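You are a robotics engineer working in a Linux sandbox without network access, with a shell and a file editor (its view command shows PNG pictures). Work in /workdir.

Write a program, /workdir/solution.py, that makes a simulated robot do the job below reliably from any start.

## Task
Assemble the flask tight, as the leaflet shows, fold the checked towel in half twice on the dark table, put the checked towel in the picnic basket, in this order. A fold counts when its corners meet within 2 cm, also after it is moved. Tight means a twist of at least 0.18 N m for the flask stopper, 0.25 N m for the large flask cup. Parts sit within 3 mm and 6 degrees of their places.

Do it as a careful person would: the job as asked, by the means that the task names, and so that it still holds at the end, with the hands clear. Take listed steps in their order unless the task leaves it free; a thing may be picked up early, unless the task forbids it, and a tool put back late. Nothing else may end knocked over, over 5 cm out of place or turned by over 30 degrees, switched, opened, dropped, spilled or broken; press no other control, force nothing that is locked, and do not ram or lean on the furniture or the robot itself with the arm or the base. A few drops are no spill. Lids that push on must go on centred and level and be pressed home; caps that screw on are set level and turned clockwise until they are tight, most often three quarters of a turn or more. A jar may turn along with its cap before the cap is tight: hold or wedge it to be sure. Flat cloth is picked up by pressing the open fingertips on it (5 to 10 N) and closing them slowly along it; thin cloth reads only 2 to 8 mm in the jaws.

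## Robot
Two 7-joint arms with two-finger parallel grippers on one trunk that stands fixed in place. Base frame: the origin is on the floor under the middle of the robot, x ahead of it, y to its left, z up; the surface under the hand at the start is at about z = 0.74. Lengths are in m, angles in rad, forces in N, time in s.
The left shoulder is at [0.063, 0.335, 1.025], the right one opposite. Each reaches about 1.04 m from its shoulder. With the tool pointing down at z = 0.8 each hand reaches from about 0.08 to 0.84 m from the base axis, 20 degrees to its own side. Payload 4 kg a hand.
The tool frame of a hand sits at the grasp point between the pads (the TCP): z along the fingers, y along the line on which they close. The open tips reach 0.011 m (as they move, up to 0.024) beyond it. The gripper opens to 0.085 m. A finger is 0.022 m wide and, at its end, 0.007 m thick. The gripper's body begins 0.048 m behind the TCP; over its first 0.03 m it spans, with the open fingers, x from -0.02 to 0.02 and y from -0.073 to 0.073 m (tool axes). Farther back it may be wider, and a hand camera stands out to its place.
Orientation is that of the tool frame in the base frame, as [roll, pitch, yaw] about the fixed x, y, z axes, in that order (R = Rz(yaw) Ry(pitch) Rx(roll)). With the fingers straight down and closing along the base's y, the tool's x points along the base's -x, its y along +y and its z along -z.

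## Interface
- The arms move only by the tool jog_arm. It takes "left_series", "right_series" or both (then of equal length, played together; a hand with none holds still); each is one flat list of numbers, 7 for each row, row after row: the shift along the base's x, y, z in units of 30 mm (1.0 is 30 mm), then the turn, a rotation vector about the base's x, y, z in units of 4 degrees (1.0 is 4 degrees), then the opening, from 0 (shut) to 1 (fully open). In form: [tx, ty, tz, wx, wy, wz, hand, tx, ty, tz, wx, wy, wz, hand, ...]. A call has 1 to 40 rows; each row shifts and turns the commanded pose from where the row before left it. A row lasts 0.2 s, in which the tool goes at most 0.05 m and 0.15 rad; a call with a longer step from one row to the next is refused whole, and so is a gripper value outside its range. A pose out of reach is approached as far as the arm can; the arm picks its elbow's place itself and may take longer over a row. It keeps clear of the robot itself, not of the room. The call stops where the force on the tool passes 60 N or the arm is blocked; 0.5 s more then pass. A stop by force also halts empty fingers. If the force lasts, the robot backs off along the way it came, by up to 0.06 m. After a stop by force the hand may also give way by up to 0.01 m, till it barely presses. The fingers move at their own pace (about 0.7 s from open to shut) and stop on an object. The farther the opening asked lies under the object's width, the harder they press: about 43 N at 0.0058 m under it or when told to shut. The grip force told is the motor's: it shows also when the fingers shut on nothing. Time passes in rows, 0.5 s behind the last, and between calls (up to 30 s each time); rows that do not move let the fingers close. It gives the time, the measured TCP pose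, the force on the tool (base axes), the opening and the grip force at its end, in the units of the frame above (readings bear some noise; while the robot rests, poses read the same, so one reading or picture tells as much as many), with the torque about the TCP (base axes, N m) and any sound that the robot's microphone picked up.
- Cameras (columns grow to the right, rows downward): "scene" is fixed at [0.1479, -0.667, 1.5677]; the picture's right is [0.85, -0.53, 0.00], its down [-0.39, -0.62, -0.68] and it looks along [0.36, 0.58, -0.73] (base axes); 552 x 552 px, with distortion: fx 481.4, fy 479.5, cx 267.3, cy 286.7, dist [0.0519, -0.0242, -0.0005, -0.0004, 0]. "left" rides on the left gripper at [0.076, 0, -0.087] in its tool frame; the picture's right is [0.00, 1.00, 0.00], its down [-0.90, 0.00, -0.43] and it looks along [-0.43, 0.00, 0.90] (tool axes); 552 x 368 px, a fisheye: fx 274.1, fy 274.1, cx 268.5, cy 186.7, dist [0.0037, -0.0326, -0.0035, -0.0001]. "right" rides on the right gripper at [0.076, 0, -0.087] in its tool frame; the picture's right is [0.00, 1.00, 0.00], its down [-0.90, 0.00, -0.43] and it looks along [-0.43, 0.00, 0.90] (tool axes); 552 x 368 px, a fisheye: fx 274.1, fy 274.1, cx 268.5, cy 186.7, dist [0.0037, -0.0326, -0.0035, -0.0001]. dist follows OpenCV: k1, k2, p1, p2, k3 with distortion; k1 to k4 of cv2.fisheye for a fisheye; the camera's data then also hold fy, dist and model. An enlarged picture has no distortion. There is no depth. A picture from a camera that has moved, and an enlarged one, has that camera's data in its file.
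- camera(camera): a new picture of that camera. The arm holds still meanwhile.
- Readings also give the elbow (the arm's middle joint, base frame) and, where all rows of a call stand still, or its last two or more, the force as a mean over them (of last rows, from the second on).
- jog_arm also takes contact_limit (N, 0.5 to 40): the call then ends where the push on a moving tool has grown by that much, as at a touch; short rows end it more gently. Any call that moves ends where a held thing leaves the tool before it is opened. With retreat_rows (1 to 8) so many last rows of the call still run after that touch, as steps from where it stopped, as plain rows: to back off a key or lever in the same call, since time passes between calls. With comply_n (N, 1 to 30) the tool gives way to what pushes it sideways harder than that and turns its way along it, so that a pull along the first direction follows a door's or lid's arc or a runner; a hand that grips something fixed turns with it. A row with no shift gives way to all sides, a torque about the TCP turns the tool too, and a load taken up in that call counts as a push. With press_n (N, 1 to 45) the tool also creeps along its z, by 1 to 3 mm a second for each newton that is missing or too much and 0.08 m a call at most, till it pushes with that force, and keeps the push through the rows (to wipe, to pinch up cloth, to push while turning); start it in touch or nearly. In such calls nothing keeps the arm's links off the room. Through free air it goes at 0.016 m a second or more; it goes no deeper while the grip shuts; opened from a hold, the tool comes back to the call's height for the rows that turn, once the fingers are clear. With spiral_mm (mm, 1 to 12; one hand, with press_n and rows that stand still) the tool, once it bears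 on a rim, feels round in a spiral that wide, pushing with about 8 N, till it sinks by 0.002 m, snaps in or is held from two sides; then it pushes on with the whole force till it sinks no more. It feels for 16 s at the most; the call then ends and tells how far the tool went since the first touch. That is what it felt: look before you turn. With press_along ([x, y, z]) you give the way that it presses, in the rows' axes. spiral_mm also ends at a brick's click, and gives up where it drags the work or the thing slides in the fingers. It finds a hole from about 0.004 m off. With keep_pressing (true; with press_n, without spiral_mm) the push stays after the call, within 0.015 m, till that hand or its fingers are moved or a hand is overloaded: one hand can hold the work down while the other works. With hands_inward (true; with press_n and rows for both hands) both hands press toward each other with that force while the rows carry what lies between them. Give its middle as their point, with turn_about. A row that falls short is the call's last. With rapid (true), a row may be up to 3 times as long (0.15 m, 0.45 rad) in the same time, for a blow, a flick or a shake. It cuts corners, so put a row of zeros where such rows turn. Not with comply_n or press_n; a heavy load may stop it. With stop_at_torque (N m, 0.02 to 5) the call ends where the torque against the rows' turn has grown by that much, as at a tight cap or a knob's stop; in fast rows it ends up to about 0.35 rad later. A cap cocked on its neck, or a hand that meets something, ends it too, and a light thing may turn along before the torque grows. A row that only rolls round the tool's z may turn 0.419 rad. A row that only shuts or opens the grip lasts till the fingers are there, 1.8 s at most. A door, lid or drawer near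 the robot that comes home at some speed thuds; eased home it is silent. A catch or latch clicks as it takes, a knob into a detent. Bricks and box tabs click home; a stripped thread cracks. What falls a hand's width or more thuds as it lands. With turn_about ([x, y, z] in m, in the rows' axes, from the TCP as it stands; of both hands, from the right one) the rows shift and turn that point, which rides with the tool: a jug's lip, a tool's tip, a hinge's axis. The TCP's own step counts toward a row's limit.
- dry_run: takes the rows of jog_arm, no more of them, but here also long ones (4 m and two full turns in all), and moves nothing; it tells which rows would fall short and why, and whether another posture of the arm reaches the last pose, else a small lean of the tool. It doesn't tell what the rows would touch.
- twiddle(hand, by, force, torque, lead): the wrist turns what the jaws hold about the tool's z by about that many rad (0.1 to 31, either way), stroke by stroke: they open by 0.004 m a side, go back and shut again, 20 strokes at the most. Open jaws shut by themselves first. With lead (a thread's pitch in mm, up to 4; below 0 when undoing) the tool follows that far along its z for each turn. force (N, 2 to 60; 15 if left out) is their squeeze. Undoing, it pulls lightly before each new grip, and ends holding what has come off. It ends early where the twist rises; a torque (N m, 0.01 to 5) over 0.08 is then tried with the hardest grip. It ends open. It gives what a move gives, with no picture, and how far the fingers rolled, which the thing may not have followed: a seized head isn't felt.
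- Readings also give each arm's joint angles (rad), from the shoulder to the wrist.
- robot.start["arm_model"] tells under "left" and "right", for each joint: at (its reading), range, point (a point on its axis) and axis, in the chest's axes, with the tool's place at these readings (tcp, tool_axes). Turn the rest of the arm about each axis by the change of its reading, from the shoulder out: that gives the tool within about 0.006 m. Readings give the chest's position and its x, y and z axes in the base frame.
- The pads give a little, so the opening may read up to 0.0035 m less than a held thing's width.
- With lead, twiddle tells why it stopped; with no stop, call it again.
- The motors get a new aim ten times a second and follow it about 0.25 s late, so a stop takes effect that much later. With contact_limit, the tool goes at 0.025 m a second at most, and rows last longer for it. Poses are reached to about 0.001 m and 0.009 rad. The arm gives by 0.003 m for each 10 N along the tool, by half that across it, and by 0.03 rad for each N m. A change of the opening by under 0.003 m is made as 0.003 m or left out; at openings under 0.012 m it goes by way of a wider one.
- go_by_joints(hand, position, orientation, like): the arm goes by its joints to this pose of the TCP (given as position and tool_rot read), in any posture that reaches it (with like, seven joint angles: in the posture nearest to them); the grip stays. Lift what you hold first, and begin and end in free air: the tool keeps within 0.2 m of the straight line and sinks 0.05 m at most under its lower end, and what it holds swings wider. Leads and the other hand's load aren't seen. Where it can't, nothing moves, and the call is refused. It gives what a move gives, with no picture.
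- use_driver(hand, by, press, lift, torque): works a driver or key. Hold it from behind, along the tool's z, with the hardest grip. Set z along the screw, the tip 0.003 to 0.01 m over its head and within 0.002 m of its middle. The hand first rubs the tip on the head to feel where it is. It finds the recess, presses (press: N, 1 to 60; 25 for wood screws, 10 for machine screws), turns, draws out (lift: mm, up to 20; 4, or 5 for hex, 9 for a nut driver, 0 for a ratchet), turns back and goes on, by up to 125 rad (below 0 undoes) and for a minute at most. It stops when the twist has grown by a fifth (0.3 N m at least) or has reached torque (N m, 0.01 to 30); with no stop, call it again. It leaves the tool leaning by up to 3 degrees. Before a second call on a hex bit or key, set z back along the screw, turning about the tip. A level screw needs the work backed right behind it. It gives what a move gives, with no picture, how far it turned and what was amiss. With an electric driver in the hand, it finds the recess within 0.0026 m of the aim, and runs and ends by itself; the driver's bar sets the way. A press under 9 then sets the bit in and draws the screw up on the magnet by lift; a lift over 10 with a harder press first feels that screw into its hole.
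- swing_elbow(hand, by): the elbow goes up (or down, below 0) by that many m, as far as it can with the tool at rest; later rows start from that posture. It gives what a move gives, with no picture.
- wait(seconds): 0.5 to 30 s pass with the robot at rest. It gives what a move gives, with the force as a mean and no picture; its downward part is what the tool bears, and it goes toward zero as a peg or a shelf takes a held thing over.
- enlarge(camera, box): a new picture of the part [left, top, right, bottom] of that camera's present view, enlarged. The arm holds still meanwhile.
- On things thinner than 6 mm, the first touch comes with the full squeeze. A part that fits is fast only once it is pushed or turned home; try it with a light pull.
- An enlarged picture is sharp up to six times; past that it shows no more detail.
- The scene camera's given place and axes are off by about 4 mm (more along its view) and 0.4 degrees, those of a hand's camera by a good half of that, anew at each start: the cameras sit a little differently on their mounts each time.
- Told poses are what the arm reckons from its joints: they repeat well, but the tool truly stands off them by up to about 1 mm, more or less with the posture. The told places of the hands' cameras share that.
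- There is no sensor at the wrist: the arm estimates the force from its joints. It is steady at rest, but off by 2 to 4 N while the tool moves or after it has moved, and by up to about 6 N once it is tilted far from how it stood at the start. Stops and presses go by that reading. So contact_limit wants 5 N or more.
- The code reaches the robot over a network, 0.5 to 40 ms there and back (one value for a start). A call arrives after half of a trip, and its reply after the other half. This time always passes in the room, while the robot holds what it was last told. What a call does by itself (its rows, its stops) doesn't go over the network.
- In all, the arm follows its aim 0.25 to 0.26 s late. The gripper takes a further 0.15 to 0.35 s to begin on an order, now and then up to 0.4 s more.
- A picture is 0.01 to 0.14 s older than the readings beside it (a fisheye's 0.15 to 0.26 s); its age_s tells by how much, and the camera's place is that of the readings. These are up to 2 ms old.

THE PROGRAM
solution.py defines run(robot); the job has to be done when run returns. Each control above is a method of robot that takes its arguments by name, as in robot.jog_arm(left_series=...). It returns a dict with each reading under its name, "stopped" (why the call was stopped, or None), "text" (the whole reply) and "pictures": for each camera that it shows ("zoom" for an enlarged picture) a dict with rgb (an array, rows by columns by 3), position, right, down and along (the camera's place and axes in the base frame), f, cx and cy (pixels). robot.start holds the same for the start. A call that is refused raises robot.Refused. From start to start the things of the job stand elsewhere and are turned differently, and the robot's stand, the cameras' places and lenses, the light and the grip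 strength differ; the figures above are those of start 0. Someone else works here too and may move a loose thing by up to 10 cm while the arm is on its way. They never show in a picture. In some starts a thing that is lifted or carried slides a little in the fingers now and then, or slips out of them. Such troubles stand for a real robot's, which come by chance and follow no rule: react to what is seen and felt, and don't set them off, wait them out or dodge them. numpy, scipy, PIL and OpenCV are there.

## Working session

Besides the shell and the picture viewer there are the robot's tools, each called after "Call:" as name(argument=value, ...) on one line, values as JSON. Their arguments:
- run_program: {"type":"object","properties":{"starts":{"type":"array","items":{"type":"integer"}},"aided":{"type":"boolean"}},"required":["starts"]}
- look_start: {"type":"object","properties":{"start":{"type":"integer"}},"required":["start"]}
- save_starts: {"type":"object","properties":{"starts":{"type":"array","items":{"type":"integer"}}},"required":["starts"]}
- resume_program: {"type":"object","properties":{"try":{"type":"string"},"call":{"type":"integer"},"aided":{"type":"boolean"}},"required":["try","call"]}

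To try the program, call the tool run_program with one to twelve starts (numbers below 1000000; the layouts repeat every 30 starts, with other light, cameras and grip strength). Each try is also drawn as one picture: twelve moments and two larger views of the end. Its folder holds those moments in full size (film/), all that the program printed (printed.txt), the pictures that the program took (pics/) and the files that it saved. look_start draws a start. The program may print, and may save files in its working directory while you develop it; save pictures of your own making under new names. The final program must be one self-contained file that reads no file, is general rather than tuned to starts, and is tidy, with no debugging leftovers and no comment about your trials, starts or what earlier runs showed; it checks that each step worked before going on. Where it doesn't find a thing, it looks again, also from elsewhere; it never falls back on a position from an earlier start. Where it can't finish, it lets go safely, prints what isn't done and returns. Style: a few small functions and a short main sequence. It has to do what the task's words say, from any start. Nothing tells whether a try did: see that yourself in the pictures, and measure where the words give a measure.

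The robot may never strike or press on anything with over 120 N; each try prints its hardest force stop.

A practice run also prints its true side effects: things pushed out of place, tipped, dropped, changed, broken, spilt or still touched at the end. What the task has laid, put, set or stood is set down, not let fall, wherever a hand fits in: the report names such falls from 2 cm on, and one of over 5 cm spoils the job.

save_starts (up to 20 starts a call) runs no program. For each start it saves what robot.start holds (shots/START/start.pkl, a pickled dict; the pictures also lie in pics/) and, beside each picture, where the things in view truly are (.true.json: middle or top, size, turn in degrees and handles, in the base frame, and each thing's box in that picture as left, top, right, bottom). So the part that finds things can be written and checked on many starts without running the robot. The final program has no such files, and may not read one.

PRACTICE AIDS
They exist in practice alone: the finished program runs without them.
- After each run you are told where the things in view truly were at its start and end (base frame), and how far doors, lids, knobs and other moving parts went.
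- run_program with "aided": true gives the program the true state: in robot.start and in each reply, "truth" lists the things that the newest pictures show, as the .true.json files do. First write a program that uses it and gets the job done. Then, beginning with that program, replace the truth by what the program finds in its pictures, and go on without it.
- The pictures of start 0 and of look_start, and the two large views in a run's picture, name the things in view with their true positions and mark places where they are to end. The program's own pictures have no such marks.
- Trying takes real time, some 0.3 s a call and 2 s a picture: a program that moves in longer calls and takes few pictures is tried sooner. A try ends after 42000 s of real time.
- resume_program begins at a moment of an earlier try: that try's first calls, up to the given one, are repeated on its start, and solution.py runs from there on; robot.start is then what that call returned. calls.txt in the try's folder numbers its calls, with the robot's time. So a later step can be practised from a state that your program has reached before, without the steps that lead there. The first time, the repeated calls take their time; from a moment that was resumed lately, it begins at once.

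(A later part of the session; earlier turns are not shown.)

View /tmp/m.png

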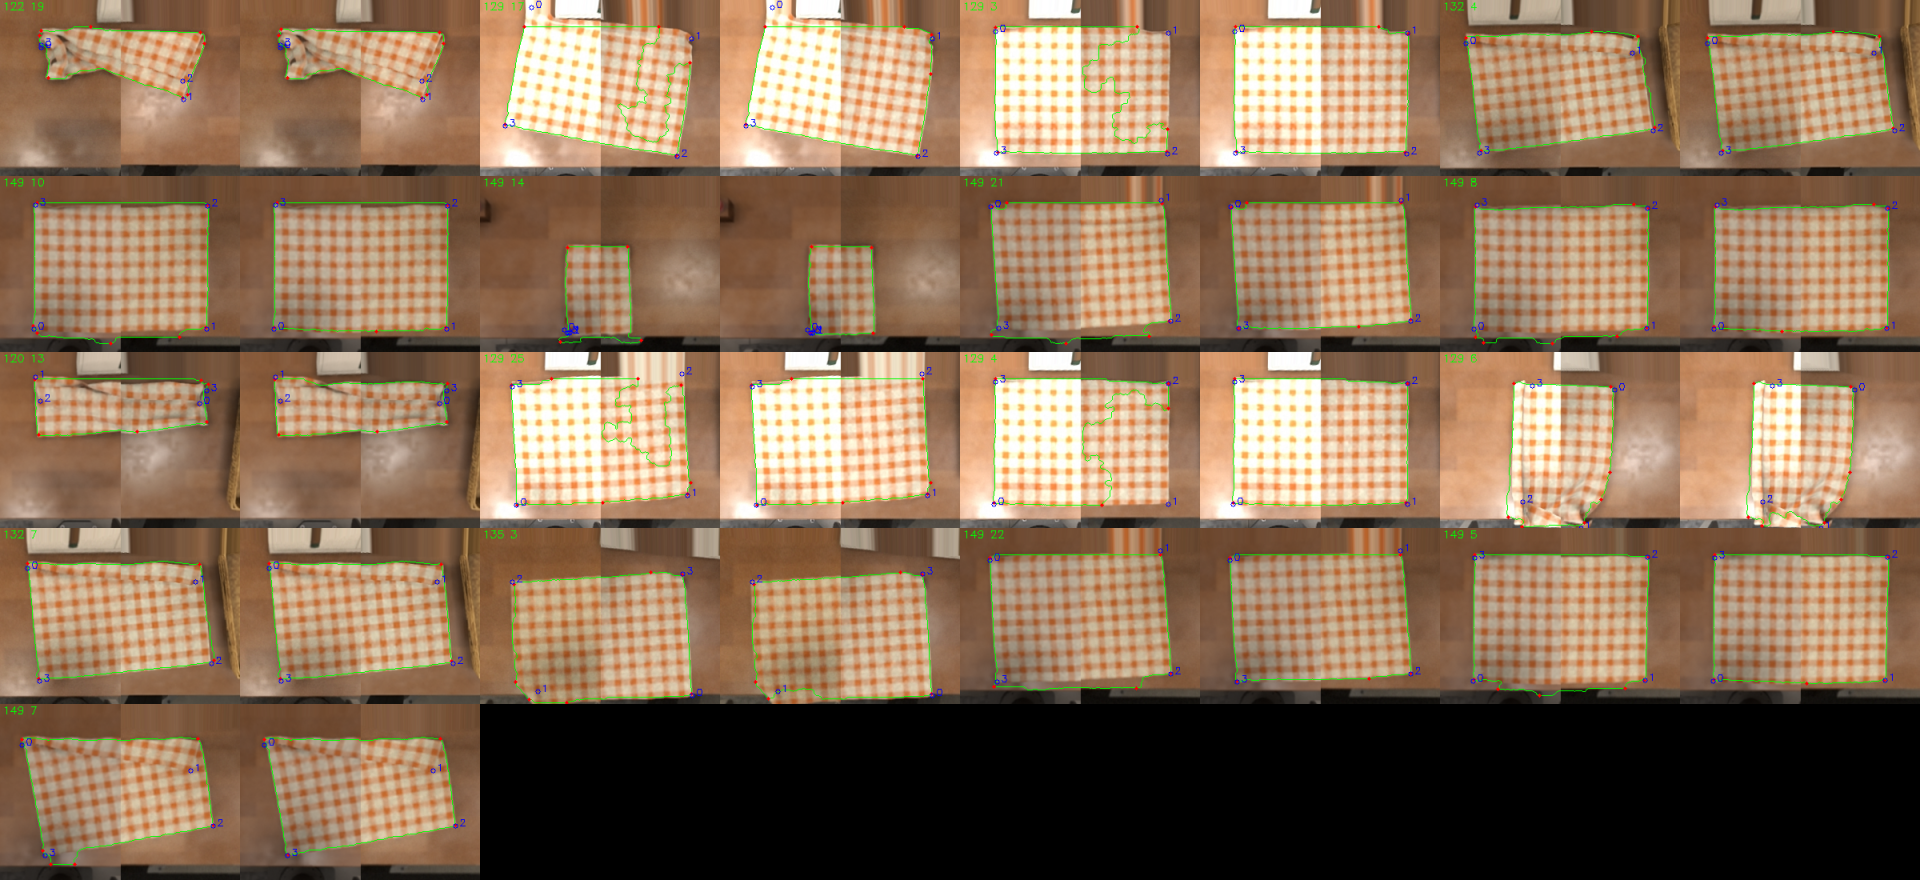

